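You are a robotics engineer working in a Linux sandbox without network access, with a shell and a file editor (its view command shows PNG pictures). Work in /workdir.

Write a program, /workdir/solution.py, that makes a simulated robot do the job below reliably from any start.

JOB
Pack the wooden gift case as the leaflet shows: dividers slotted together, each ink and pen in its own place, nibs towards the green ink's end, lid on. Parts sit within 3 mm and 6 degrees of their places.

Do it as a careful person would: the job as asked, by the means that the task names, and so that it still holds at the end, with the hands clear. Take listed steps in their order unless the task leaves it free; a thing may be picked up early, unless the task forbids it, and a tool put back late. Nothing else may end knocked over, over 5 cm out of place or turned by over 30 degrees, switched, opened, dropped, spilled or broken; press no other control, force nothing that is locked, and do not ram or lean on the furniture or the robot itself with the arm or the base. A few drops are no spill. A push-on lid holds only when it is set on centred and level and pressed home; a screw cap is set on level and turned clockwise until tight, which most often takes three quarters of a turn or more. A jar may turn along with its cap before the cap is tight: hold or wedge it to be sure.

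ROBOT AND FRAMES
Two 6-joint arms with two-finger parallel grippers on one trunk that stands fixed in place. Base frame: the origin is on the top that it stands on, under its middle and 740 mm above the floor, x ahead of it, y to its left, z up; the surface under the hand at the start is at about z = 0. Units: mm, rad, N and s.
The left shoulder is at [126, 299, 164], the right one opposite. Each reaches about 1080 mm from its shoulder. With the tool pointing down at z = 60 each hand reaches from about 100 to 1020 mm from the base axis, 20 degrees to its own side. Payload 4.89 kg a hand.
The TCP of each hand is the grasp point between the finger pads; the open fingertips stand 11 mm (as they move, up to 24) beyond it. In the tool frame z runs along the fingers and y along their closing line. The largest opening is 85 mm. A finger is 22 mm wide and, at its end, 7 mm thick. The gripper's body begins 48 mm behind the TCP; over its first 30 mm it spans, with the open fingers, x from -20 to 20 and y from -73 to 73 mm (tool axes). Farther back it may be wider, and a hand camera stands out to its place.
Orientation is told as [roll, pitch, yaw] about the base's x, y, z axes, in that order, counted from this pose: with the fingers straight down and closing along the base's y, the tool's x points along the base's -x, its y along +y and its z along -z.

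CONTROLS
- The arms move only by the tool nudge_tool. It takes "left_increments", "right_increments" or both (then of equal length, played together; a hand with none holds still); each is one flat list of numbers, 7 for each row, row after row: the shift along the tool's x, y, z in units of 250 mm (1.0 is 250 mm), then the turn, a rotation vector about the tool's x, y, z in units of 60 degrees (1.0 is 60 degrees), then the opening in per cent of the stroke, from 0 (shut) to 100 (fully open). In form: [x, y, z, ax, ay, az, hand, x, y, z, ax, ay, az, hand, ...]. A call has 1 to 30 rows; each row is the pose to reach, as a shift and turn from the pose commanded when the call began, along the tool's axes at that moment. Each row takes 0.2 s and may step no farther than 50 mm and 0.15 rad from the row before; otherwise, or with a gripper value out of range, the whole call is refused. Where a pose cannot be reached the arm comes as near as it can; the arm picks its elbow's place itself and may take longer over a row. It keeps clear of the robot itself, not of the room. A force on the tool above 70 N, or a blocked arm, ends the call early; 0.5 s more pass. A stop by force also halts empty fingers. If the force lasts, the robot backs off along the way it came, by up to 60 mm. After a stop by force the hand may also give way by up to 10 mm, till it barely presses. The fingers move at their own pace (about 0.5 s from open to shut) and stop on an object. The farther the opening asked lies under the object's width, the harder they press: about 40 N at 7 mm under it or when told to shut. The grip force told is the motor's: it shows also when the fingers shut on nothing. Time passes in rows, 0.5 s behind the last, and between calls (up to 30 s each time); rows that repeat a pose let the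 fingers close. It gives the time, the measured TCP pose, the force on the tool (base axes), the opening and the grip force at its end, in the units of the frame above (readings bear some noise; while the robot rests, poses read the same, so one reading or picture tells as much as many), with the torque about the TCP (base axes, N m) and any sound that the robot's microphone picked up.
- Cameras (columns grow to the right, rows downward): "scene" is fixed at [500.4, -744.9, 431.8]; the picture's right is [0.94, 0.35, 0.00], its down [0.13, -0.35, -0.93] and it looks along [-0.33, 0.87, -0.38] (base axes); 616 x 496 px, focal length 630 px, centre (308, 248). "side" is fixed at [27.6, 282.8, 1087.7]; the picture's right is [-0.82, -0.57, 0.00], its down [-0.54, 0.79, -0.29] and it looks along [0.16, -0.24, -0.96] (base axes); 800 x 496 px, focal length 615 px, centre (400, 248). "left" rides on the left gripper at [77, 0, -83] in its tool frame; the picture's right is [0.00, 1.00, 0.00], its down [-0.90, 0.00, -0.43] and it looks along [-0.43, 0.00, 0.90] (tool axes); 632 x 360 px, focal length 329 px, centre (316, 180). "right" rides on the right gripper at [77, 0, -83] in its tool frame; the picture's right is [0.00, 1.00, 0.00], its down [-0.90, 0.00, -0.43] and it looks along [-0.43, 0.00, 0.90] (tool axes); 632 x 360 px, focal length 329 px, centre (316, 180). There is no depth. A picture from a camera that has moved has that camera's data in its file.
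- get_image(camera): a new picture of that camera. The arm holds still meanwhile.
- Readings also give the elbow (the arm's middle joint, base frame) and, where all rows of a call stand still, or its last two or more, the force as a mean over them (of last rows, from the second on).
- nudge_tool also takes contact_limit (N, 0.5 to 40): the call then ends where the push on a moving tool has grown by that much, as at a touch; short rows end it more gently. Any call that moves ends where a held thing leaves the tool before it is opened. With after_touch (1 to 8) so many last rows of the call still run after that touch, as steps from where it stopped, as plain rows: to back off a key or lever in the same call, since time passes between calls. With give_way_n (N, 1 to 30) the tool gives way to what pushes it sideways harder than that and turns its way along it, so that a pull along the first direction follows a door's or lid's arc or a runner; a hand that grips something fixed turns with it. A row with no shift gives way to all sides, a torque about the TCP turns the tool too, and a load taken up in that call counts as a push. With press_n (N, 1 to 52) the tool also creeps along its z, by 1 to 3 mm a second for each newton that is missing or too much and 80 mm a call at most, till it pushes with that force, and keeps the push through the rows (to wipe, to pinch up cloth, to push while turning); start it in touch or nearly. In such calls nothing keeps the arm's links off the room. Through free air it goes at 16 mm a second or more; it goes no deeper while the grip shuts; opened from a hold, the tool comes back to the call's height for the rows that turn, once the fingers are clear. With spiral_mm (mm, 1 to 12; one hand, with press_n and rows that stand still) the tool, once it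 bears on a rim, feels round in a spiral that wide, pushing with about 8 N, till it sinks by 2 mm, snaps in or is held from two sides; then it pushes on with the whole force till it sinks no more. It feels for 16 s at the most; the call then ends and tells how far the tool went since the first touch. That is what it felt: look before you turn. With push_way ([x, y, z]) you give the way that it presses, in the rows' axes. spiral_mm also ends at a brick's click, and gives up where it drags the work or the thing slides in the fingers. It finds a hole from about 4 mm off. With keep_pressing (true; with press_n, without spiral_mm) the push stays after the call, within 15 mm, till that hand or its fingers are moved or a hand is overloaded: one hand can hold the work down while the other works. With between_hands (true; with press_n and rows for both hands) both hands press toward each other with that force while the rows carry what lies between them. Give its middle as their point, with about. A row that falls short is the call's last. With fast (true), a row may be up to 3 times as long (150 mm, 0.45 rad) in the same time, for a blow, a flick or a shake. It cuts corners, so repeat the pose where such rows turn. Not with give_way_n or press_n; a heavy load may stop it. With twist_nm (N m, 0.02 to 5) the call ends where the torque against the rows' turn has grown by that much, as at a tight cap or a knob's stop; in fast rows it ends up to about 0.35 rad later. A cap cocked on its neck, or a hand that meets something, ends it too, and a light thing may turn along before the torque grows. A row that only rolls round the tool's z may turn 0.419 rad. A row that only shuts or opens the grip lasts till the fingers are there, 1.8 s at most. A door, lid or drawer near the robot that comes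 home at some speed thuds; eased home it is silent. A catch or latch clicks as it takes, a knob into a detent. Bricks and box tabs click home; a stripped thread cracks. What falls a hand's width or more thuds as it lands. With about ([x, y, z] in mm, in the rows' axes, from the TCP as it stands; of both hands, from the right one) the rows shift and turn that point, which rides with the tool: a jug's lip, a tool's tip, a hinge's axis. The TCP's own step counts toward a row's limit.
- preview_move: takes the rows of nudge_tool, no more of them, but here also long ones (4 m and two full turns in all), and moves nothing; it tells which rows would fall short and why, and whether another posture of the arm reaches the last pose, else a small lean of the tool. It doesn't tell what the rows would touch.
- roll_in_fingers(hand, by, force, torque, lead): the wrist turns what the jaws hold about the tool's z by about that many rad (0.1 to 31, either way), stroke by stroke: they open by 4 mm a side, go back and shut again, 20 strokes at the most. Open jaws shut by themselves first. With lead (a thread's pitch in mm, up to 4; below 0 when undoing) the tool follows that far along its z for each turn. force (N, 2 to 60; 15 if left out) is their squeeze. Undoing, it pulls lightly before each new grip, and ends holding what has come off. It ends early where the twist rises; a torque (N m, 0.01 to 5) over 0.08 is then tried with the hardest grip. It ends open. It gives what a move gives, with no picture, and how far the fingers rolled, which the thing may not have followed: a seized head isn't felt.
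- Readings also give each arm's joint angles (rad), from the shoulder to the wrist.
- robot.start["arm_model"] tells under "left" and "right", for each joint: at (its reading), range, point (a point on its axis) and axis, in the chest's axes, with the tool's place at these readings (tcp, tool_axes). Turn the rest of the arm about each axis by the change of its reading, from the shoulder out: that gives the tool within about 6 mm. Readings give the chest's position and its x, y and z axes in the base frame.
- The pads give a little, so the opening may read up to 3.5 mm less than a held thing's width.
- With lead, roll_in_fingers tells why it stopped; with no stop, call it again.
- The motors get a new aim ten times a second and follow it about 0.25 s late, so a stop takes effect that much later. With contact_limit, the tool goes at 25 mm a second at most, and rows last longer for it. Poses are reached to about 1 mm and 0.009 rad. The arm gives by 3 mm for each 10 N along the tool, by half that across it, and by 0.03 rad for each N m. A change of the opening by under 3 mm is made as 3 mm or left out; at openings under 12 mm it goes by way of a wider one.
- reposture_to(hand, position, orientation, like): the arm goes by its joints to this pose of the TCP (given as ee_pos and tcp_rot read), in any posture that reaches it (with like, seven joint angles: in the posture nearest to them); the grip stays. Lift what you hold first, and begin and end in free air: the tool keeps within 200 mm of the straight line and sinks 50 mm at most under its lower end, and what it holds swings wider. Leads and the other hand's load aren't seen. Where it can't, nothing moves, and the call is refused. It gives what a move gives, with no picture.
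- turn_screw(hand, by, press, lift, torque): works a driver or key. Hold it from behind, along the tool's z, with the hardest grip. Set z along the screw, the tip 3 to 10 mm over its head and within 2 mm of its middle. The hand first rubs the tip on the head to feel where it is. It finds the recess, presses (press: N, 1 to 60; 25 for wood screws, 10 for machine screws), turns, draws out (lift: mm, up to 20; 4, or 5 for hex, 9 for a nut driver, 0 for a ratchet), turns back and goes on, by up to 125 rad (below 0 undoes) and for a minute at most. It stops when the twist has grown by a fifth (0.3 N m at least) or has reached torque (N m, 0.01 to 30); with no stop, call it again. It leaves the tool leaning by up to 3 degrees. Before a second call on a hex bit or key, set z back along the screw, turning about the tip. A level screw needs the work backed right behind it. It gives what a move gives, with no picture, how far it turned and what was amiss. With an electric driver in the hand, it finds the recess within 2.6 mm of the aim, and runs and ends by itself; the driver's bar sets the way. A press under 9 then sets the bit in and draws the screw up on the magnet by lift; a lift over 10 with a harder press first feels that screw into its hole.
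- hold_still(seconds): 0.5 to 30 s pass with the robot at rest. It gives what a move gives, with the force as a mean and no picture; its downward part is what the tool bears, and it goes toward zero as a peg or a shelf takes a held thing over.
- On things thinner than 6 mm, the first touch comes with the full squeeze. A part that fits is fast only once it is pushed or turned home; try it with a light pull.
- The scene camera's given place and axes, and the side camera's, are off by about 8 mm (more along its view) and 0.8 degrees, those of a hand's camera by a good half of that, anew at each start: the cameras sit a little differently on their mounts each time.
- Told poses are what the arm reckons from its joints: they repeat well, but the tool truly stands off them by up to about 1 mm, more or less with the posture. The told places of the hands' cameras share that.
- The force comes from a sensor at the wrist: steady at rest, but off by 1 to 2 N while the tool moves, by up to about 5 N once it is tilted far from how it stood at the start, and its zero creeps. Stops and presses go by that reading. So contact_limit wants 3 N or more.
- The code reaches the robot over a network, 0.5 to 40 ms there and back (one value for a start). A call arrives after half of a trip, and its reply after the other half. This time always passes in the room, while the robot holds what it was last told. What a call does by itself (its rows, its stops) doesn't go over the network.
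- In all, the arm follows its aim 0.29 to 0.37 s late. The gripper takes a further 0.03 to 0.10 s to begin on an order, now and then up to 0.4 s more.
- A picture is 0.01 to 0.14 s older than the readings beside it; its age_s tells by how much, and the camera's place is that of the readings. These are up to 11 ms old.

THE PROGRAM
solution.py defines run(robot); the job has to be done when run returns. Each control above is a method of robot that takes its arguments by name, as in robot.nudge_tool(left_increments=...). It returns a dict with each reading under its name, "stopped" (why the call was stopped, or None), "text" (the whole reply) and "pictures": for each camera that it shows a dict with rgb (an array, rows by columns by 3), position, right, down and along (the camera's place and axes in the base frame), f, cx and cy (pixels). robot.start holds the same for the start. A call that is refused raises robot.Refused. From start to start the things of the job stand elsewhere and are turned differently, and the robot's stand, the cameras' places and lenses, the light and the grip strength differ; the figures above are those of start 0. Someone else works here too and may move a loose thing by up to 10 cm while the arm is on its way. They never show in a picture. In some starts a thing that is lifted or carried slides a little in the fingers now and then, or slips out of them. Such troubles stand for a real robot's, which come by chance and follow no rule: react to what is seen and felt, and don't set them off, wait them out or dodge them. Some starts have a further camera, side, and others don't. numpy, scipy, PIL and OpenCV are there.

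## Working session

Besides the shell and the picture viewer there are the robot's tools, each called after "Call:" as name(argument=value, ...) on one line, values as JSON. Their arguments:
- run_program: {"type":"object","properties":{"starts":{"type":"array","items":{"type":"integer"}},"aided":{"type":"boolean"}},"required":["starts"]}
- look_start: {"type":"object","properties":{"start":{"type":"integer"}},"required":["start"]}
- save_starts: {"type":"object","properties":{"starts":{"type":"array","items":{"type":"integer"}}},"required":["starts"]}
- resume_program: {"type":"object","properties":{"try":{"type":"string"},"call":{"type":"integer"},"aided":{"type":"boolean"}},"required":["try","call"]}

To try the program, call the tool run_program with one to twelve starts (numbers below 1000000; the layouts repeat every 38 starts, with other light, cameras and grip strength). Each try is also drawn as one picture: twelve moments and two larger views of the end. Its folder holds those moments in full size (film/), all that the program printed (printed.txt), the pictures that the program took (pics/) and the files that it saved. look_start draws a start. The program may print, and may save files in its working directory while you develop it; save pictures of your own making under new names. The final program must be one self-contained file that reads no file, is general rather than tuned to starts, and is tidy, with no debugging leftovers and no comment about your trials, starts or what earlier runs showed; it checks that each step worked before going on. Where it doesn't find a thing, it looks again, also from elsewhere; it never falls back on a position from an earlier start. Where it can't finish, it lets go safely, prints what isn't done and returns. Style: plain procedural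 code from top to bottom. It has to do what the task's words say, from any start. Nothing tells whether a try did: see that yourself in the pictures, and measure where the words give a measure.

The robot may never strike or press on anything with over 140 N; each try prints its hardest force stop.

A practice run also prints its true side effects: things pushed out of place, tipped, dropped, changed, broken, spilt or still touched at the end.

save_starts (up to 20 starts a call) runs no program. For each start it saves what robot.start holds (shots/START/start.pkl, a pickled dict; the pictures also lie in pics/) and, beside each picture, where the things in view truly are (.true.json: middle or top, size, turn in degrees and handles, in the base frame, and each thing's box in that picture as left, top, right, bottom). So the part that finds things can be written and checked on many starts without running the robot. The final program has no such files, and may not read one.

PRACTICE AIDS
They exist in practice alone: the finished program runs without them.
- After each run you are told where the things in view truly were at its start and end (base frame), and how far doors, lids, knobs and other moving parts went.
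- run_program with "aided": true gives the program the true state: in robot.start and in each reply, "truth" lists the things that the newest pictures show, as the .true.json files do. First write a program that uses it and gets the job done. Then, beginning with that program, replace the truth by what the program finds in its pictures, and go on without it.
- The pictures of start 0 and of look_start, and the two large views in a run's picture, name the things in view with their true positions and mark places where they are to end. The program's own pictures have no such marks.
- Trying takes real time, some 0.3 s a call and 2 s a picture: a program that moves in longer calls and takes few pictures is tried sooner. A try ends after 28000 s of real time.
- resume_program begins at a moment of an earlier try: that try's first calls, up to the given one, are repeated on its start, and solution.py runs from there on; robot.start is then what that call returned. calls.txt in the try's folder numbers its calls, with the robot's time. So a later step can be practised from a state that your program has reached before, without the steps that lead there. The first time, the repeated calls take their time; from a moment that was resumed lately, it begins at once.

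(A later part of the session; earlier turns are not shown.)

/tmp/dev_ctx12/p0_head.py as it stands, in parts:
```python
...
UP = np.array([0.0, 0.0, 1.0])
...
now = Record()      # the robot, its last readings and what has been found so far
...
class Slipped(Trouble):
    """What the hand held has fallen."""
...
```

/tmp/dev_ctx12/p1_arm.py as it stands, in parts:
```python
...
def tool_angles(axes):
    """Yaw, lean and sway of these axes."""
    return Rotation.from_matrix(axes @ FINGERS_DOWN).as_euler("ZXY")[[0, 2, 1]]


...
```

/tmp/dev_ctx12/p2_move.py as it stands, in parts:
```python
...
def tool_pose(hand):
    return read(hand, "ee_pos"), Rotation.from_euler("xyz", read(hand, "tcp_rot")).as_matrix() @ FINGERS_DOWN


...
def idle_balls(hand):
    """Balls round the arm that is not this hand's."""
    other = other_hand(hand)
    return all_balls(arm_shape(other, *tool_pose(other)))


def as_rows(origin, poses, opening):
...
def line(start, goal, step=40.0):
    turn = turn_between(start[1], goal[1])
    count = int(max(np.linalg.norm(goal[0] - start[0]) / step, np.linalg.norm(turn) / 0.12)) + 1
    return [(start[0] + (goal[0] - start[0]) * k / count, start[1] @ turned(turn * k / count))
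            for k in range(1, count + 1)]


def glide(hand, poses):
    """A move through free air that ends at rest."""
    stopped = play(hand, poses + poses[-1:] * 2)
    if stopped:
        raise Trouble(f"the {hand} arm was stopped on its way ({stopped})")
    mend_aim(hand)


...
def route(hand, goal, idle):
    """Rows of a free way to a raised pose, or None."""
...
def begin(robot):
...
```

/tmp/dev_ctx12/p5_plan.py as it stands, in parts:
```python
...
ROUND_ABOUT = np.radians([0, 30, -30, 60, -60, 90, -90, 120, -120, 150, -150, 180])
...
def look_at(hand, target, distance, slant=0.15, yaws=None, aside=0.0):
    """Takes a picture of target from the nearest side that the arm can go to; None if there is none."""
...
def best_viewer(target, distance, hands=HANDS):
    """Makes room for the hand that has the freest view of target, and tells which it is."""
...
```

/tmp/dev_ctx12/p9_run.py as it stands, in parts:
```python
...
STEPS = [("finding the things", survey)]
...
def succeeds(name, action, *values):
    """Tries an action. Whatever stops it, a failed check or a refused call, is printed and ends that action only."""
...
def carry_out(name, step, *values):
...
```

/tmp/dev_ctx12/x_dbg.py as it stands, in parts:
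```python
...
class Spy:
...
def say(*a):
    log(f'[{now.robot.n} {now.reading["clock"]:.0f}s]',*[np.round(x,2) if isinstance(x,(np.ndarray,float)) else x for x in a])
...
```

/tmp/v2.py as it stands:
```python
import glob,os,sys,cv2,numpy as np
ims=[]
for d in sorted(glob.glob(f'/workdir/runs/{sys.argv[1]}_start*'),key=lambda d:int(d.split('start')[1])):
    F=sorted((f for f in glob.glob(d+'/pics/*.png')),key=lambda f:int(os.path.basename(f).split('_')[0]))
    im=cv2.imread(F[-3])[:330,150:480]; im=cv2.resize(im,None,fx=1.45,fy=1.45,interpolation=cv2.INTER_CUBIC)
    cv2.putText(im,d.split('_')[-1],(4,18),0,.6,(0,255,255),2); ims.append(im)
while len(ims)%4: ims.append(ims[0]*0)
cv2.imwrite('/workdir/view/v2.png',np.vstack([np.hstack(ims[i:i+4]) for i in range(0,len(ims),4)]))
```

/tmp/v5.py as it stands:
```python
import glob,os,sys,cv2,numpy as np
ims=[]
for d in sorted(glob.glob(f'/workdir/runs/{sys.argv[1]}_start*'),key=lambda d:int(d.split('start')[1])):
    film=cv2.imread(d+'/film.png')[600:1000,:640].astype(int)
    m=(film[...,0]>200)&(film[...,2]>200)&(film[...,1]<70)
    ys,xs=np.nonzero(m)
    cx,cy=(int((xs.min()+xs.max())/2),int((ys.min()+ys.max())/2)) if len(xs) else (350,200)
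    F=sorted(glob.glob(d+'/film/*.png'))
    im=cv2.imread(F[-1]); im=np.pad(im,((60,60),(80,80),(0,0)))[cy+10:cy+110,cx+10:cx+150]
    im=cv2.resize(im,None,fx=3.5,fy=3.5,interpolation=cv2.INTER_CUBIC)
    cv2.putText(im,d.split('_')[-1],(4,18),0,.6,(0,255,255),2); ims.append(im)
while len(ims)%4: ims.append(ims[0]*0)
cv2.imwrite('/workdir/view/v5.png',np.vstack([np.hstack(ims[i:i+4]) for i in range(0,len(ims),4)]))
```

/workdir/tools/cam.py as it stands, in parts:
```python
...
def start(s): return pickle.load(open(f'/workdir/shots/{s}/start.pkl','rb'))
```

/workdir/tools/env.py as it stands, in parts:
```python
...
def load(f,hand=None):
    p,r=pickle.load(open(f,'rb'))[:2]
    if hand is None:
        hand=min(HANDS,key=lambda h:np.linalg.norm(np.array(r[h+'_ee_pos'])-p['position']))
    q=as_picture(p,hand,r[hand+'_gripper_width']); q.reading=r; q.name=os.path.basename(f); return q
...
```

```bash
cd /workdir && python3 tools/meas.py <<'E'
177|357 184 -9|362 215 171;352 152 171|401 177 -98;313 190 -99;357 183 82|414 121 0;370 127 0;327 135 0;284 141 0;430 227 0;387 234 0;343 241 0;300 247 0|356 172 172;360 196 169
178|230 128 -171|235 96 -171;225 159 -171|186 121 -81;274 135 99;230 128 99|157 172 0;200 178 0;243 185 0;288 191 0;175 64 0;218 71 0;261 78 0;305 85 0|227 140 8;231 116 4
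179|315 -79 -171|320 -110 9;310 -47 9|271 -85 -81;359 -71 -81;314 -78 -81|241 -36 0;285 -28 0;328 -21 0;370 -15 0;258 -142 0;300 -136 0;345 -128 0;388 -122 0|312 -66 9;316 -90 10
180|261 -4 88|292 -5 -92;228 -3 -92|259 -48 178;262 40 -2;260 -4 -2|205 -68 0;207 -24 0;208 19 0;210 64 0;314 -72 0;314 -29 0;316 16 0;317 60 0|248 -4 86;273 -5 85
181|324 84 -92|355 83 88;291 86 88|322 40 178;325 129 -2;323 84 178|267 20 0;268 64 0;270 108 0;271 152 0;375 17 0;376 60 0;378 104 0;380 149 0|310 84 88;335 83 88
182|391 104 55|417 85 -125;365 122 -125|366 68 145;417 140 -35;391 104 144|308 80 0;335 116 0;359 152 0;386 188 0;397 17 0;423 54 0;448 90 0;474 126 0|381 110 55;401 96 54
184|324 70 -101|355 64 79;292 76 79|316 26 -11;332 113 -11;323 70 169|259 15 0;267 58 0;275 101 0;283 145 0;364 -6 0;372 38 0;381 81 0;388 124 0|311 71 78;336 67 75
185|196 109 -2|197 141 178;195 77 178|240 107 -92;152 111 -92;197 109 -92|261 52 0;217 55 0;172 56 0;129 58 0;265 160 0;221 161 0;177 164 0;133 165 0|196 96 178;197 122 178
186|409 70 -97|441 66 82;377 74 83|403 26 173;415 114 -7;409 70 173|349 12 0;353 55 0;359 99 0;365 143 0;454 -3 0;459 41 0;465 85 0;472 129 0|397 71 81;421 68 95
187|450 100 176|452 132 176;448 69 176|494 98 86;407 103 -93;450 100 86|513 42 0;468 44 0;424 48 0;381 51 0;519 150 0;476 152 0;432 155 0;388 158 0|451 88 162;453 112 172
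188|404 -37 -91|436 -38 -92;372 -37 -91|403 -82 -1;405 7 -1;404 -38 -1|347 -102 0;349 -58 0;350 -13 0;351 30 0;456 -104 0;457 -60 0;458 -17 0;459 28 0|391 -38 90;416 -38 86
E
python3 /tmp/v2.py 070; python3 /tmp/v5.py 070; cd runs/070_start183; ls pics/*.png | sed 's/pics.//' | sort -n | tail -48 | tr '\n' ' '
```

```text
177 dividers 1.0mm 1deg  inks 0.9  pens 1.0 1.1 [[-0.9, 12.0], [-1.1, -12.3]] told yaw off [1, 2]
178 dividers 0.6mm 0deg  inks 1.8  pens 1.1 1.0 [[-1.1, 12.3], [-0.9, -12.0]] told yaw off [1, 5]
179 dividers 1.4mm 0deg  inks 1.8  pens 1.2 1.7 [[-0.9, 13.3], [-0.7, -11.0]] told yaw off [0, 1]
180 dividers 1.0mm 0deg  inks 1.3  pens 0.7 0.7 [[-0.5, 13.0], [-0.6, -12.0]] told yaw off [2, 3]
181 dividers 1.3mm 0deg  inks 1.3  pens 1.6 1.6 [[-0.5, 14.0], [-0.6, -11.0]] told yaw off [0, 0]
182 dividers 0.8mm 1deg  inks 2.0  pens 1.2 0.9 [[-0.8, 11.6], [-0.8, -12.8]] told yaw off [0, 1]
184 dividers 1.0mm 0deg  inks 1.7  pens 1.6 0.7 [[-1.5, 13.0], [-0.7, -12.4]] told yaw off [1, 4]
185 dividers 1.0mm 0deg  inks 1.6  pens 0.7 0.8 [[-0.5, 13.0], [-0.5, -13.0]] told yaw off [0, 0]
186 dividers 0.7mm 1deg  inks 1.9  pens 0.7 0.6 [[-0.5, 12.0], [-0.5, -12.2]] told yaw off [2, 12]
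187 dividers 1.1mm 1deg  inks 1.0  pens 1.9 2.2 [[-1.8, 11.9], [-2.2, -12.2]] told yaw off [14, 4]
188 dividers 1.0mm 1deg  inks 1.9  pens 1.3 0.9 [[-1.2, 13.0], [-0.8, -12.0]] told yaw off [1, 3]
317_left.png 320_left.png 324_left.png 338_left.png 341_left.png 345_left.png 348_left.png 353_left.png 356_left.png 359_left.png 363_left.png 366_left.png 370_left.png 373_left.png 376_left.png 381_left.png 384_left.png 388_left.png 391_left.png 394_left.png 398_left.png 401_left.png 406_left.png 409_left.png 412_left.png 416_left.png 419_left.png 423_left.png 426_left.png 429_left.png 433_left.png 437_left.png 441_left.png 444_left.png 447_left.png 451_left.png 454_left.png 458_left.png 461_left.png 465_left.png 469_left.png 472_left.png 476_left.png 479_left.png 482_left.png 486_left.png 489_left.png 493_left.png 
```

View /workdir/view/v2.png

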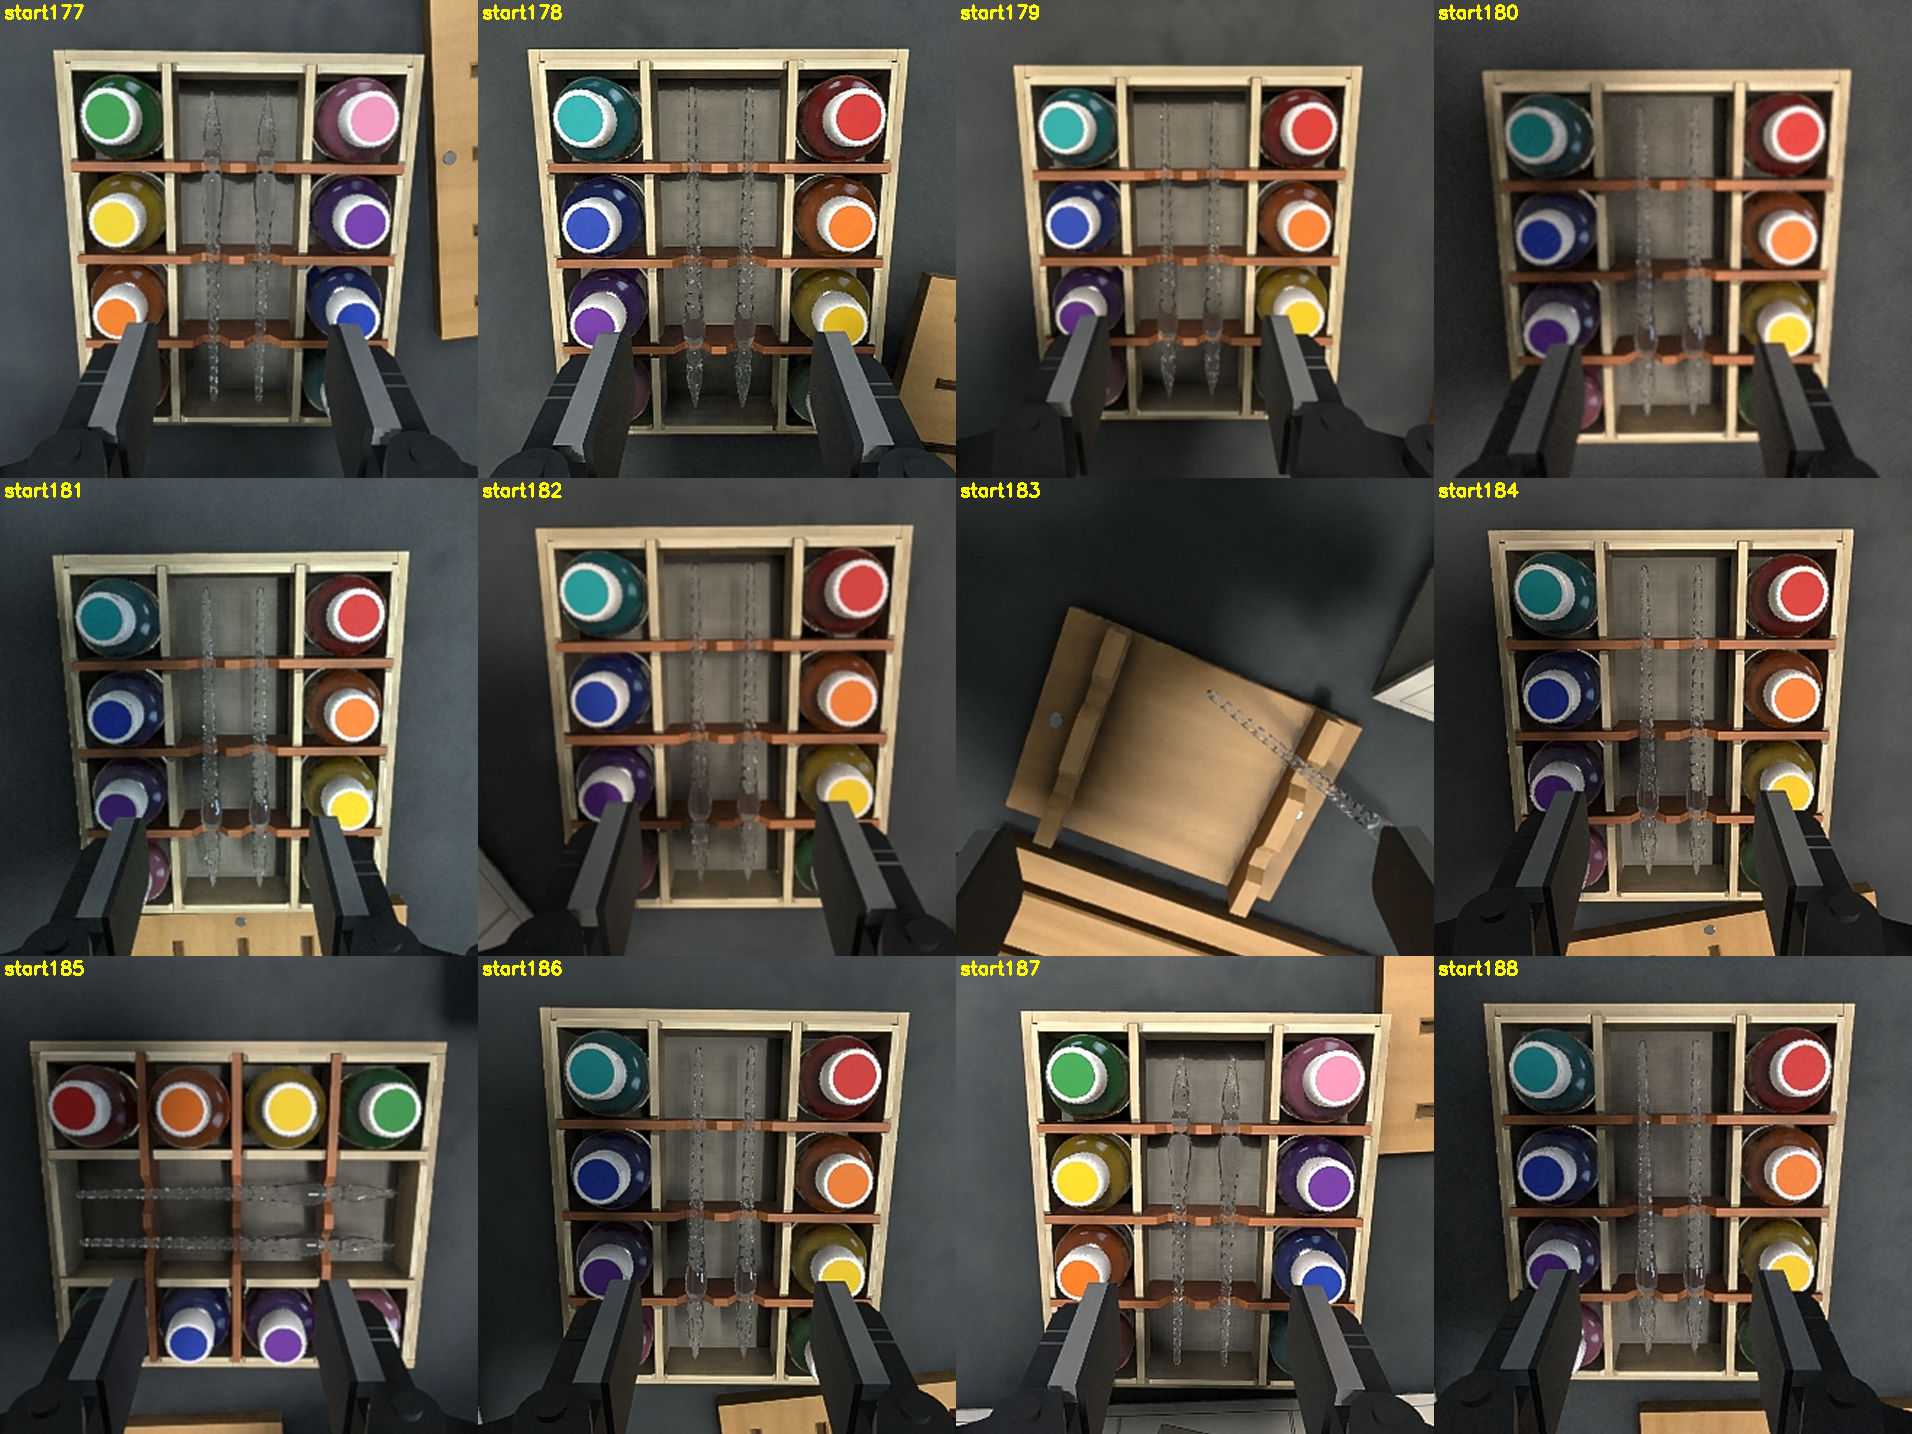

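View /workdir/view/v5.png

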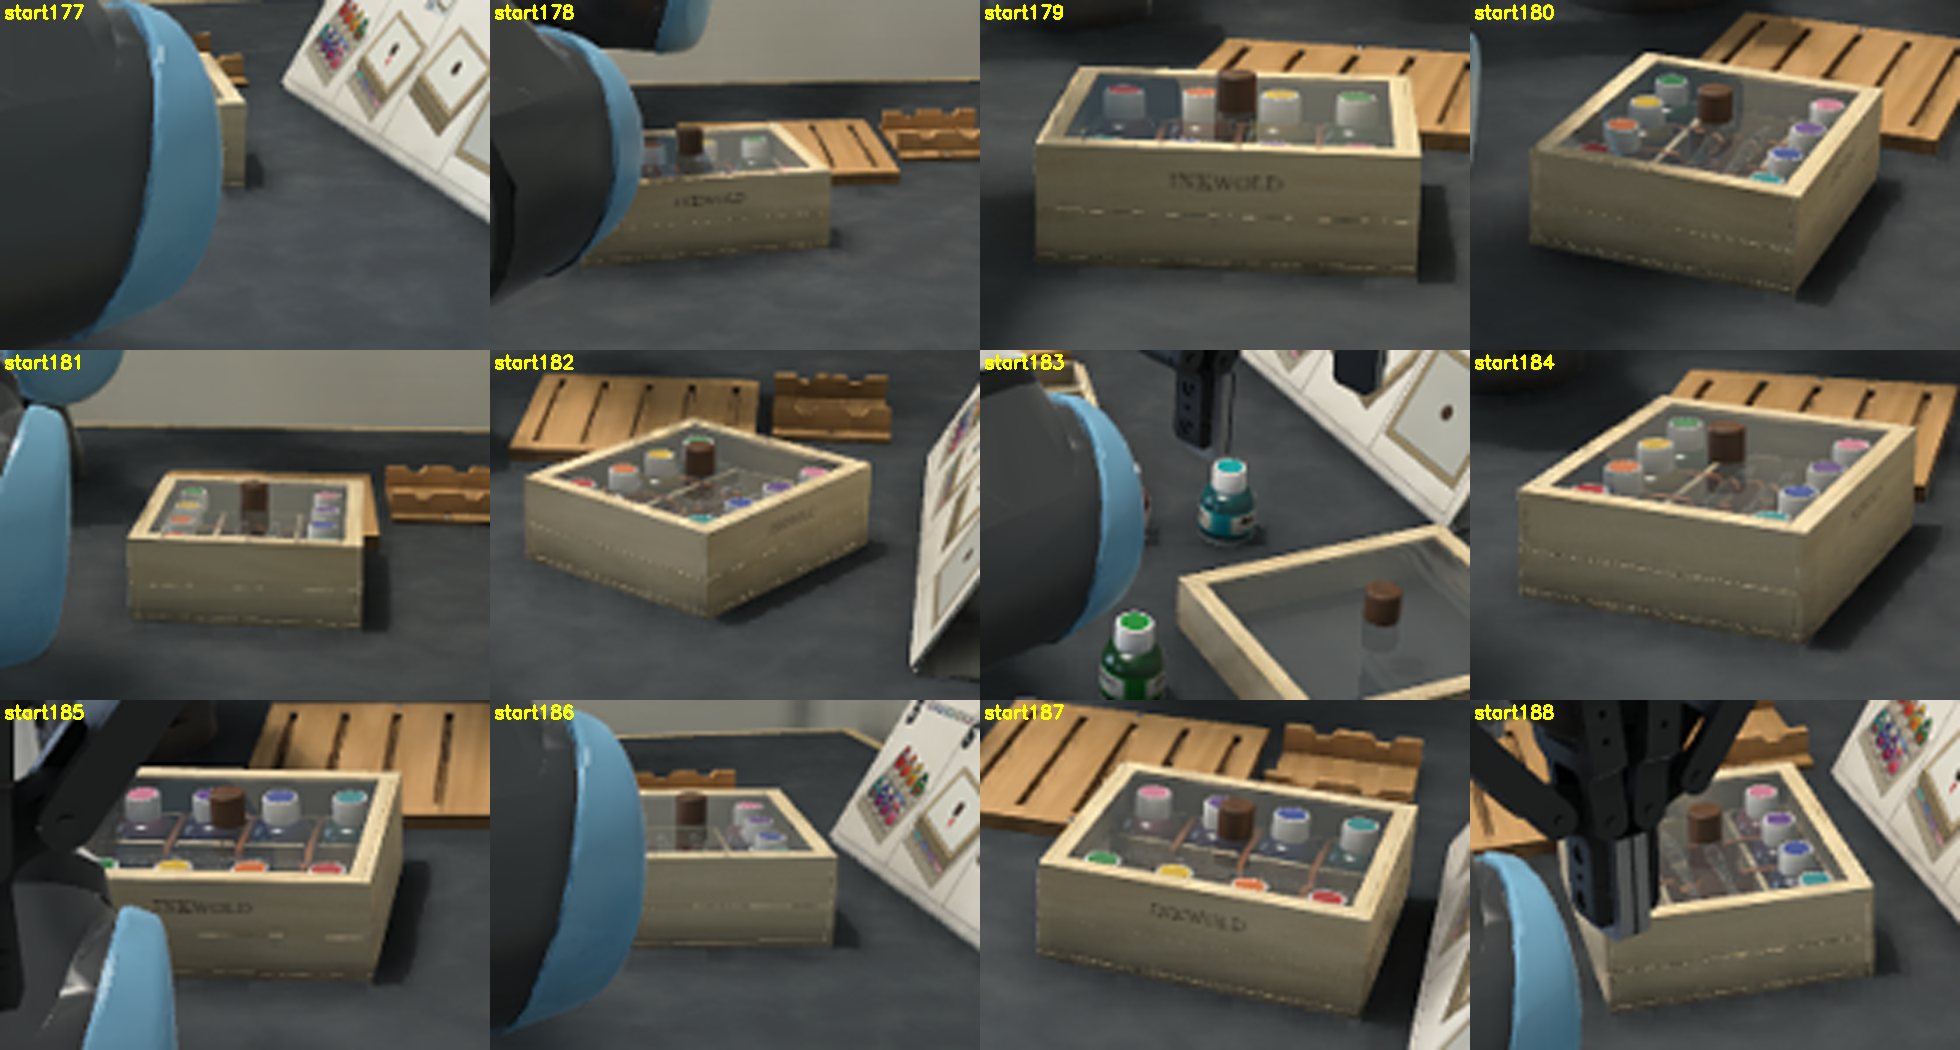

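```bash
cd /workdir && grep -n "PEN_OUTLINE\|def find_pen\|def pen_" dev/p*.py; sed -n '/^def find_box/,/^CAP_TOP/p' dev/p4_find.py | tail -62; sed -n 1,115p dev/p3_see.py
```

```text
dev/p4_find.py:172:def pen_pattern():
dev/p4_find.py:196:def find_pen(pictures, place, height, reach, turns):
dev/p7_task.py:199:def pen_views(hand, frame):
dev/p7_task.py:213:def pen_seat(y):
    for picture in pictures:
        fits = [fit_box([picture], box, guess, mount_too=picture.hand not in now.mount_fault)
                for guess in box_guesses(picture, box)]
        sightings += [(fit.share * fit.cover, fit.place, picture) for fit in fits
                      if fit.share * fit.cover > 0.35 and looks_like(picture, box, fit.place)]
        for score, place, seen_in in sightings:
            support = [other[0]
                       for other in sightings if np.hypot(*(other[1] - place)[:2]) < 20 and other[2] is not seen_in]
            best = max(best, (score + 0.5 * max(support, default=0), place), key=lambda found: found[0])
        if best[0] > 1.15:
            break
    return best[1]


PEN_SHAPE = np.array([[-79, 0.5], [-77, 2.0], [-40, 2.8], [0, 3.2], [15, 3.3], [21, 3.6], [31, 5.2], [36, 5.4],
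                      [41, 4.6], [44, 2.8], [49, 3.8], [54, 3.4], [60, 4.2], [66, 3.5], [73, 2.0], [79.5, 0.3]])
PEN_PITCH = 0.4


def pen_pattern():
    """Weights that reward glints and rims along a glass pen's outline and calm just outside it."""
    across, along = np.mgrid[-25:26, -213:214] * PEN_PITCH
    radius = np.interp(along, *PEN_SHAPE.T)
    outside = np.hypot(np.maximum(np.abs(across) - radius, 0), np.maximum(np.abs(along) - 79, 0))
    rim = (outside < 0.3) * (0.25 + (np.abs(across) > radius - 1.3))
    calm = ((outside > 0.9) & (outside < 3.5)) * 1.0
    rim[along < -74] *= 3
    calm[(along < -79.5) & (np.abs(across) < 2.5)] = 3
    return (rim / rim.sum() - calm / calm.sum()).astype(np.float32)


def glassiness(picture, place, height, half):
    """A level view of how much each spot differs from its neighbours across the pen's way."""
    view = level_view(picture, np.log(picture.rgb + 15), place, height, half, PEN_PITCH)
    seen = level_view(picture, cv2.erode(picture.free, np.ones((5, 5)), borderValue=0), place, height, half, PEN_PITCH)
    view = cv2.GaussianBlur(view, (0, 0), sigmaX=1.2, sigmaY=0.5)
    rims = np.sqrt(np.abs(np.gradient(view, axis=0)).max(axis=2).clip(0.008, 0.1))
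    hue = view[..., 2] - view[..., 0]
    body = np.sqrt(np.abs(hue - median_filter(hue, (61, 1), mode="reflect")).clip(0.02, 0.2))
    marks = rims + 0.4 * body
    return np.where(seen, marks - np.median(marks), 0).astype(np.float32)


def find_pen(pictures, place, height, reach, turns):
    """A mark for the best match of a pen within reach (along, across) of place, and its middle and its nib's way."""
    pattern, best = pen_pattern(), (0.0, place)
    half = (np.array(pattern.shape[::-1]) // 2) * PEN_PITCH + reach
    view = np.mean([glassiness(picture, place, height, half + [3, 22]) for picture in pictures], axis=0)
    middle, size = np.array(view.shape[::-1]) // 2, 2 * np.round(half / PEN_PITCH).astype(int) + 1
    for turn in turns:
        spin = about_z(turn)[:2, :2]
        warp = np.column_stack([spin, middle - spin @ (size // 2)])
        spun = cv2.warpAffine(view, warp, size.tolist(), flags=cv2.WARP_INVERSE_MAP | cv2.INTER_LINEAR)
        marks = cv2.matchTemplate(spun, pattern, cv2.TM_CCORR)
        row, column = np.unravel_index(np.argmax(marks), marks.shape)
        if marks[row, column] > best[0]:
            shift = (vec(column, row) - np.array(marks.shape[::-1]) // 2) * PEN_PITCH
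            best = marks[row, column], np.append(to_base(place, np.append(spin @ shift, 0))[:2], place[2] + turn)
    return best


CAP_TOP, DISC_RADIUS, BOTTLE_RADIUS = 52.0, 8.75, 18.5

# ---------------------------------------------------------------- pictures and edges

def corners(low, high):
    return np.array([[x, y, z] for x in (low[0], high[0]) for y in (low[1], high[1]) for z in (low[2], high[2])], float)


def as_picture(shot, hand, opening):
    """A picture with its camera's data and a mask of what the fingers leave free."""
    rgb = shot["rgb"].astype(np.float32)
    picture = Record(rgb=rgb, grey=cv2.GaussianBlur(rgb.mean(axis=2), (0, 0), 0.6), hand=hand, f=shot["f"],
                     centre=vec(shot["cx"], shot["cy"]) - 0.5, position=np.array(shot["position"], float),
                     axes=Rotation.from_matrix(np.array([shot["right"], shot["down"], shot["along"]]).T).as_matrix(),
                     free=np.ones(rgb.shape[:2], np.uint8))
    if hand is not None:
        tip, fault = 24 - 13 * (opening / 85) ** 2, now.mount_fault.get(hand, np.zeros(6))
        for side in (-1, 1):
            for low, high in (((-12, opening / 2 - 2, tip - 40), (12, opening / 2 + 10, tip)),
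                              ((-15, opening / 2 - 2, tip - 58), (15, opening / 2 + 24, tip - 38))):
                seen = ((corners(low, high) * [1, side, 1] - CAMERA_AT) @ CAMERA_AXES - fault[:3]) @ turned(fault[3:])
                outline = picture.centre + picture.f * seen[:, :2] / seen[:, 2:]
                cv2.fillConvexPoly(picture.free, cv2.convexHull(outline.astype(np.int32)), 0)
        picture.free = cv2.erode(picture.free, np.ones((7, 7), np.uint8))
    return picture


def take_picture(hand):
    return as_picture(now.robot.get_image(camera=hand)["pictures"][hand], hand, float(read(hand, "gripper_width")))


def camera_pose(picture, fault=None):
    """Where the camera truly is: the told pose, mended by the fault of its mount."""
    fault = now.mount_fault.get(picture.hand, np.zeros(6)) if fault is None else fault
    return picture.position + picture.axes @ fault[:3], picture.axes @ turned(fault[3:6])


def project(picture, points, fault=None):
    position, axes = camera_pose(picture, fault)
    seen = (points - position) @ axes
    return picture.centre + picture.f * seen[..., :2] / np.maximum(seen[..., 2:], 1.0)


def on_level(picture, pixels, height):
    """Where the sight lines through these pixels meet a level plane."""
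    position, axes = camera_pose(picture)
    pixels = np.asarray(pixels, float)
    rays = np.concatenate([(pixels - picture.centre) / picture.f, np.ones(pixels.shape[:-1] + (1,))], -1) @ axes.T
    return position + rays * (height - position[2]) / rays[..., 2:]


def sample(image, pixels):
    pixels = np.clip(pixels, -10, 5000).astype(np.float32)
    return cv2.remap(image, pixels[..., 0], pixels[..., 1], cv2.INTER_LINEAR, borderMode=cv2.BORDER_REPLICATE)


def in_sight(picture, pixels):
    height, width = picture.free.shape
    column, row = np.round(np.moveaxis(np.clip(pixels, -10, 5000), -1, 0)).astype(int)
    inside = (column >= 2) & (column < width - 2) & (row >= 2) & (row < height - 2)
    return inside & (picture.free[np.clip(row, 0, height - 1), np.clip(column, 0, width - 1)] > 0)


def edge(start, end, bright, spacing=3.0):
    """Points along a straight edge; each row holds the point, the edge's direction and the way to its bright side."""
    start, end = np.array(start, float), np.array(end, float)
    count = max(2, int(np.linalg.norm(end - start) / spacing))
    points = start + (np.arange(count)[:, None] + 0.5) / count * (end - start)
    return np.stack([points, np.tile(unit(end - start), (count, 1)), np.tile(np.array(bright, float), (count, 1))], 1)


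def placed(place, edges):
    """Edges of a thing that stands at place (x, y, yaw)."""
    moved = edges @ about_z(place[2]).T
    moved[:, 0, :2] += place[:2]
    return moved


def find_edges(picture, edges, reach, image=None, least=0.06, fault=None):
    """Looks up to reach pixels to either side of each edge point for the step from dark to bright."""
    image = picture.grey if image is None else image
    pixels = project(picture, edges[:, 0], fault)
    along, brighter = (project(picture, edges[:, 0] + edges[:, k], fault) - pixels for k in (1, 2))
    along /= np.linalg.norm(along, axis=1, keepdims=True) + 1e-9
    across = along[:, ::-1] * [1, -1]
    across *= np.where(np.sum(brighter * across, 1) < 0, -1, 1)[:, None]
    offsets = np.arange(-reach - 2, reach + 2.1, 0.5)
    lines = pixels[:, None] + offsets[:, None] * across[:, None]
    profile = np.mean([sample(image, lines + shift * along[:, None]) for shift in (-1.2, 0, 1.2)], axis=0)
    slope = profile[:, 2:] - profile[:, :-2]
    contrast = slope / (profile[:, 1:-1] + 12)
    peaks = (slope[:, 1:-1] >= slope[:, :-2]) & (slope[:, 1:-1] > slope[:, 2:]) & in_sight(picture, lines[:, 2:-2])
    best = np.argmax(peaks * contrast[:, 1:-1] * np.exp(-0.5 * (offsets[2:-2] / (reach + 1)) ** 2), axis=1)
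    rows = np.arange(len(edges))
    before, top, after = (slope[rows, best + k] for k in range(3))
    offset = offsets[best + 2] + 0.25 * (before - after) / np.minimum(before - 2 * top + after, -1e-6)
    visible = in_sight(picture, pixels)
    return Record(pixels=pixels + offset[:, None] * across, across=across, visible=visible,
                  found=visible & peaks[rows, best] & (contrast[rows, best + 1] > least))


def misses(picture, hits, points, fault=None):
    """How far, in pixels, the model's edge points lie inside the edges that were found for them."""
    return np.sum((project(picture, points, fault) - hits.pixels) * hits.across, axis=1)[hits.found]


def solve(misfit, values, likely, firmness, softness, rounds=6):
    """Robust least squares; firmness ties each value to its likely one."""
    for _ in range(rounds):
        miss = misfit(values)
        slopes = np.array([(misfit(values + step) - miss) * 1e4 for step in np.eye(len(values)) / 1e4])
        weighted = slopes / (1 + (miss / softness) ** 2)
        values = values - np.linalg.solve(weighted @ slopes.T + np.diag(firmness ** 2),
                                          weighted @ miss + firmness ** 2 * (values - likely))
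    return values
```

```bash
cd /workdir && sed -n 1,110p dev/p4z_fallen.py; grep -n "^CASE\|^LID\|^RACK\|^REST\|^LINER" -A1 dev/p4_find.py
```

```text
# ---------------------------------------------------------------- finding what has fallen over
# A lying thing's frame has its origin in the thing's middle, x along its length and z upward.
# A divider's top edge lies at +y, a bottle's cap at +x.

def patches(picture, image, place, height, reach, pitch):
    """A function that gives, for each spot of a level view, the image's mean over a patch at an offset from it."""
    view, seen = (level_view(picture, layer, place, height, (reach, reach), pitch)
                  for layer in (image, picture.free.astype(np.float32)))

    def patch(x, y, length, width):
        size, shift = (int(length / pitch) | 1, int(width / pitch) | 1), (-round(y / pitch), -round(x / pitch))
        share = cv2.blur(seen, size, borderType=cv2.BORDER_CONSTANT)
        mean = cv2.blur(view * seen, size, borderType=cv2.BORDER_CONSTANT) / np.maximum(share, 0.01)
        return np.roll(np.where(share > 0.5, mean, np.nan), shift, (0, 1))

    return patch


def best_match(layers, target, height, reach, marks_of, turns):
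    """The highest mark round target, and its place, over these turns. A layer is a picture and an image of it."""
    best, pitch = (-np.inf, None), 1.5
    for turn in turns:
        place = vec(target[0], target[1], turn)
        marks = np.nan_to_num(marks_of(*(patches(*layer, place, height, reach, pitch) for layer in layers)), nan=-9)
        row, column = np.unravel_index(np.argmax(marks), marks.shape)
        if marks[row, column] > best[0]:
            shift = (vec(column, row) - len(marks) // 2) * pitch
            best = marks[row, column], np.append(to_base(place, np.append(shift, 0))[:2], turn)
    return best


def find_standing_divider(pictures, kind, slot, target):
    """The frame of a divider that leans in a slot of the rack or stands on its edge near target, or None."""
    half, fits = DIVIDERS[kind].half, []

    def marks_of(*views):
        def step(first, second):
            return np.mean([np.nan_to_num(patch(*first) - patch(*second)).clip(0, 0.5) for patch in views], axis=0)

        steps = [step((side * half / 2, 0, half, 3), (side * half / 2, 6 * across, half, 3))
                 for side in (-1, 1) for across in (-1, 1)]
        steps += [step((side * (half - 3), 0, 4, 3), (side * (half + 3), 0, 4, 3)) for side in (-1, 1)]
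        return np.prod(steps, axis=0) ** (1 / 6)

    layers = [(picture, top_image(picture, kind)) for picture in pictures]
    for middle, height, turn in ((frame_at(now.rack, 0, slot)[0], RACKED_TOP, 15),
                                 (target, RACK.top + DIVIDER_HEIGHT, 90), (target, DIVIDER_HEIGHT, 90)):
        turns = now.rack[2] + np.radians(np.arange(-turn, turn + 0.1))
        mark, place = best_match(layers, middle, height, 170, marks_of, turns)
        if height == RACKED_TOP or abs(ground(frame_at(place)[0][None])[0] + DIVIDER_HEIGHT - height) < 7:
            fits.append((mark, place, height))
    say("fits", [(round(float(m), 2), p.round(1).tolist(), h) for m, p, h in fits])
    mark, place, height = max(fits, key=lambda fit: fit[0])
    say("standing", float(mark), place, height)
    along, across, _ = to_local(now.rack, frame_at(place)[0])
    if mark < (0.2 if height == RACKED_TOP and abs(across - slot) < 9 else 0.27):
        return None
    if height == RACKED_TOP:
        return frame_at(now.rack, along, min(SLOTS, key=lambda other: abs(other - across)), height)
    return frame_at(place, z=height)


def divider_outline(picture, half, frame):
    """The edges that a lying divider shows against what is round it, in its own frame."""
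    eye = (camera_pose(picture)[0] - frame[0]) @ frame[1]
    rim = np.array([[-1, -1, 0], [1, -1, 0], [1, 1, 0], [-1, 1, 0]]) * vec(half, DIVIDER_HEIGHT / 2, 0)
    edges = []
    for start, end in zip(rim, np.roll(rim, -1, 0)):
        along = unit(end - start)
        inward = np.cross(UP, along)
        face = 2 * UP * np.sign(eye[2]) * np.sign((eye - start) @ inward)
        edges.append(edge(start + face + 3 * along, end + face - 3 * along, inward, 1 + 2 * abs(along[0])))
    return np.vstack(edges)


def fit_divider(pictures, kind, frame):
    """Fits a lying divider's outline in pictures from several sides. Gives a mark for the fit, and its frame."""
    def moved(values):
        return frame[0] + values[:3], frame[1] @ turned(values[3:])

    values, images = np.zeros(6), [wood_image(picture, kind) for picture in pictures]
    for reach in (9, 6, 4, 2, 2):
        position, axes = moved(values)
        outlines = [divider_outline(picture, DIVIDERS[kind].half, (position, axes)) for picture in pictures]
        hits = [find_edges(picture, outline @ axes.T + [position, 0 * UP, 0 * UP], reach, image, 0.04)
                for picture, outline, image in zip(pictures, outlines, images)]

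        def misfit(tried):
            position, axes = moved(tried)
            return np.concatenate([misses(picture, hit, outline[:, 0] @ axes.T + position)
                                   for picture, hit, outline in zip(pictures, hits, outlines)])

        values = solve(misfit, values, np.zeros(6), vec(0.02, 0.02, 0.05, 8, 5, 2), max(0.6, reach / 4))
    seen = np.vstack([outline[hit.visible, 2] for outline, hit in zip(outlines, hits)])
    good = np.vstack([outline[hit.found, 2] for outline, hit in zip(outlines, hits)])[np.abs(misfit(values)) < 1.2]
    shares = [((good @ way > 0.5).sum() + 5) / ((seen @ way > 0.5).sum() + 10) for way in CIRCLE[::6]]
    return np.prod(shares) ** 0.25, moved(values)


def guess_divider(pictures, kind, target, height):
    """The frame of the strip that looks most like a divider lying at this height."""
    half = DIVIDERS[kind].half

    def marks_of(*views):
        def step(first, second):
            return np.mean([np.nan_to_num(patch(*first) - patch(*second)).clip(-0.3, 0.3) for patch in views], axis=0)

        steps = [step((x, 10 * side, half, 6), (x, 19 * side, half, 6))
6:CASE = Record(name="case", half=vec(95, 83), top=29.0, blueness=(0.7, 1.2), knob=(0.9, 1.1))
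7-WALL, LINER, LINER_TOP = 5.0, 4.0, 35.0
8:LID = Record(name="lid", half=vec(95, 83), top=34.0, blueness=(0.75, 1.6), knob=(0.3, 0.78))
9:RACK = Record(name="divider rack", half=vec(110, 100), top=12.0, blueness=(0.2, 0.68), knob=(0, 9))
10:REST = Record(name="pen rest", half=vec(69.6, 49.6), top=6.0, blueness=(0.2, 0.68), knob=(0, 9))
11-
```

```bash
cd /workdir && cat > dev/x_m.py <<'E'
_travel=travel; rng=None; ARM=[False]
def travel(hand,P,R):
    if ARM[0] and now.load[hand] is not None and np.hypot(*(P-now.case)[:2])<60:
        ARM[0]=False
        poses=route(hand,(P,R),idle_balls(hand))
        poses=[q for a,b in zip([now.aim[hand]]+poses,poses) for q in line(a,b,rng.choice([10,18,30]))]
        k=int(rng.uniform(0,1)**1.5*(len(poses)-1))
        if k>3: glide(hand,poses[:k-3]); poses=poses[k-3:]; k=3
        poses=poses[:k+4]+poses[:k+4][-1:]*2
        rows=as_rows(now.aim[hand],poses,0)
        for j in range(k,len(poses)): rows[7*j+6]=30
        now.reading=now.robot.nudge_tool(**{hand+'_increments':rows}); now.aim[hand]=tool_pose(hand); now.opening[hand]=26
        now.reading=now.robot.hold_still(seconds=1.5)
        now.load[hand]=None; now.lost_at=now.aim[hand][0]; say('DROP',now.lost_at)
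        raise Slipped('DROPPED on purpose')
    _travel(hand,P,R)
def views(target,distance,tag):
    hand=best_viewer(target,distance); now.opening[hand],yaw=85,tool_angles(now.aim[hand][1])[0]
    now.robot.tag=tag
    for turn,slant in ((0,0.05),(1.5,0.4),(-1.5,0.4)): look_at(hand,target,distance,slant,yaw+turn+ROUND_ABOUT)
def run(robot):
    global rng
    robot=Spy(robot); begin(robot); rng=np.random.default_rng(1+int(abs(robot.start["left_ee_pos"][0]*10)))
    for st in STEPS[:6]:
        if not carry_out(*st): return
    for n,name in enumerate(('blue','red')):
        ARM[0]=True; now.robot.tag='pen'
        succeeds(name,set_pen,n,n>0)
        if now.lost_at is None: continue
        succeeds('v',views,now.lost_at*[1,1,0]+15*UP,220,f'dropped pen {name} a')
        t=[k for k in robot.last if name+' gift pen' in k['name']]
        say('TRUE',t)
        if t: succeeds('v',views,np.array(t[0]['centre'])+np.append(rng.uniform(-10,10,2),0),200,f'dropped pen {name} b')
E
./build.sh x_m && echo built; grep -n "def look_at" -A26 dev/p5_plan.py dev/p2_move.py dev/p6_survey.py | cut -d- -f3- ; grep -n "def level_view" -A10 dev/p*.py | cut -d- -f3-; grep -n "lost_at" dev/p[0-2]*.py; sed -n 1,49p dev/p0_head.py
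```

```text
built
dev/p5_plan.py:59:def look_at(hand, target, distance, slant=0.15, yaws=None, aside=0.0):
    """Takes a picture of target from the nearest side that the arm can go to; None if there is none."""
    idle = idle_balls(hand)
    if yaws is None:
        yaws = tool_angles(now.aim[hand][1])[0] + ROUND_ABOUT
    for more_slant in (0, 0.25, -0.3):
        for yaw in yaws:
            pose = view_pose(target, distance, yaw, slant + more_slant, aside)
            if pose[0][2] > 95 and clearance(hand, *pose, idle) > 8:
                rise(hand)
                if try_travel(hand, *pose):
                    return take_picture(hand)
    return None


def best_viewer(target, distance, hands=HANDS):
    """Makes room for the hand that has the freest view of target, and tells which it is."""
    poses = [view_pose(target, distance, yaw, 0.15) for yaw in ROUND_ABOUT]
    options = []
    for hand in hands:
        for heading, idle in parks(other_hand(hand)).items():
            views = min(sum(clearance(hand, *pose, idle) > 8 for pose in poses), 9)
            handy = 3 * (hand == now.busy) + (heading == now.parked[other_hand(hand)]) - 0.1 * heading
            options.append((views + handy - 9 * (clearance(hand, *poses[0]) < -150), hand, heading))
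    _, hand, heading = max(options)
    take_turn(hand, heading)
    return hand
dev/p4_find.py:13:def level_view(picture, image, place, height, half, pitch):
    """The image laid out on a level plane round place; columns run along the place's x and rows along its y."""
    position, axes = camera_pose(picture)
    count = 2 * np.round(np.array(half) / pitch).astype(int) + 1
    frame = about_z(place[2]) * pitch
    first = vec(place[0], place[1], height) - frame[:, :2] @ (count // 2)
    lens = np.array([[picture.f, 0, picture.centre[0]], [0, picture.f, picture.centre[1]], [0, 0, 1]])
    warp = lens @ axes.T @ np.column_stack([frame[:, 0], frame[:, 1], first - position])
    return cv2.warpPerspective(image, warp, (int(count[0]), int(count[1])),
                               flags=cv2.INTER_LINEAR | cv2.WARP_INVERSE_MAP)

dev/p2_move.py:59:            now.load[hand], now.lost_at = None, tool_pose(hand)[0]
dev/p2_move.py:180:    now.refused, now.lost_at = {hand: [] for hand in HANDS}, None
"""Packs the ink gift case: dividers, pens, inks and lid, in the leaflet's order."""
import re
from itertools import product
from types import SimpleNamespace as Record

import cv2
import numpy as np
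from scipy.ndimage import median_filter
from scipy.spatial.distance import cdist
from scipy.spatial.transform import Rotation

UP = np.array([0.0, 0.0, 1.0])
CIRCLE = np.array([[np.cos(a), np.sin(a), 0] for a in np.arange(24) * np.pi / 12])
HANDS = ("left", "right")
now = Record()      # the robot, its last readings and what has been found so far


class Trouble(Exception):
    """A step did not work out."""


class Slipped(Trouble):
    """What the hand held has fallen."""


def vec(*values):
    return np.array(values, float)


def wrap(angle, period=2 * np.pi):
    return (angle + period / 2) % period - period / 2


def turned(rotvec):
    return Rotation.from_rotvec(rotvec).as_matrix()


def turn_between(first, second):
    return Rotation.from_matrix(first.T @ second).as_rotvec()


def about_z(angle):
    c, s = np.cos(angle), np.sin(angle)
    return np.array([[c, -s, 0], [s, c, 0], [0, 0, 1]])


def unit(v):
    return v / np.linalg.norm(v, axis=-1, keepdims=True)
```

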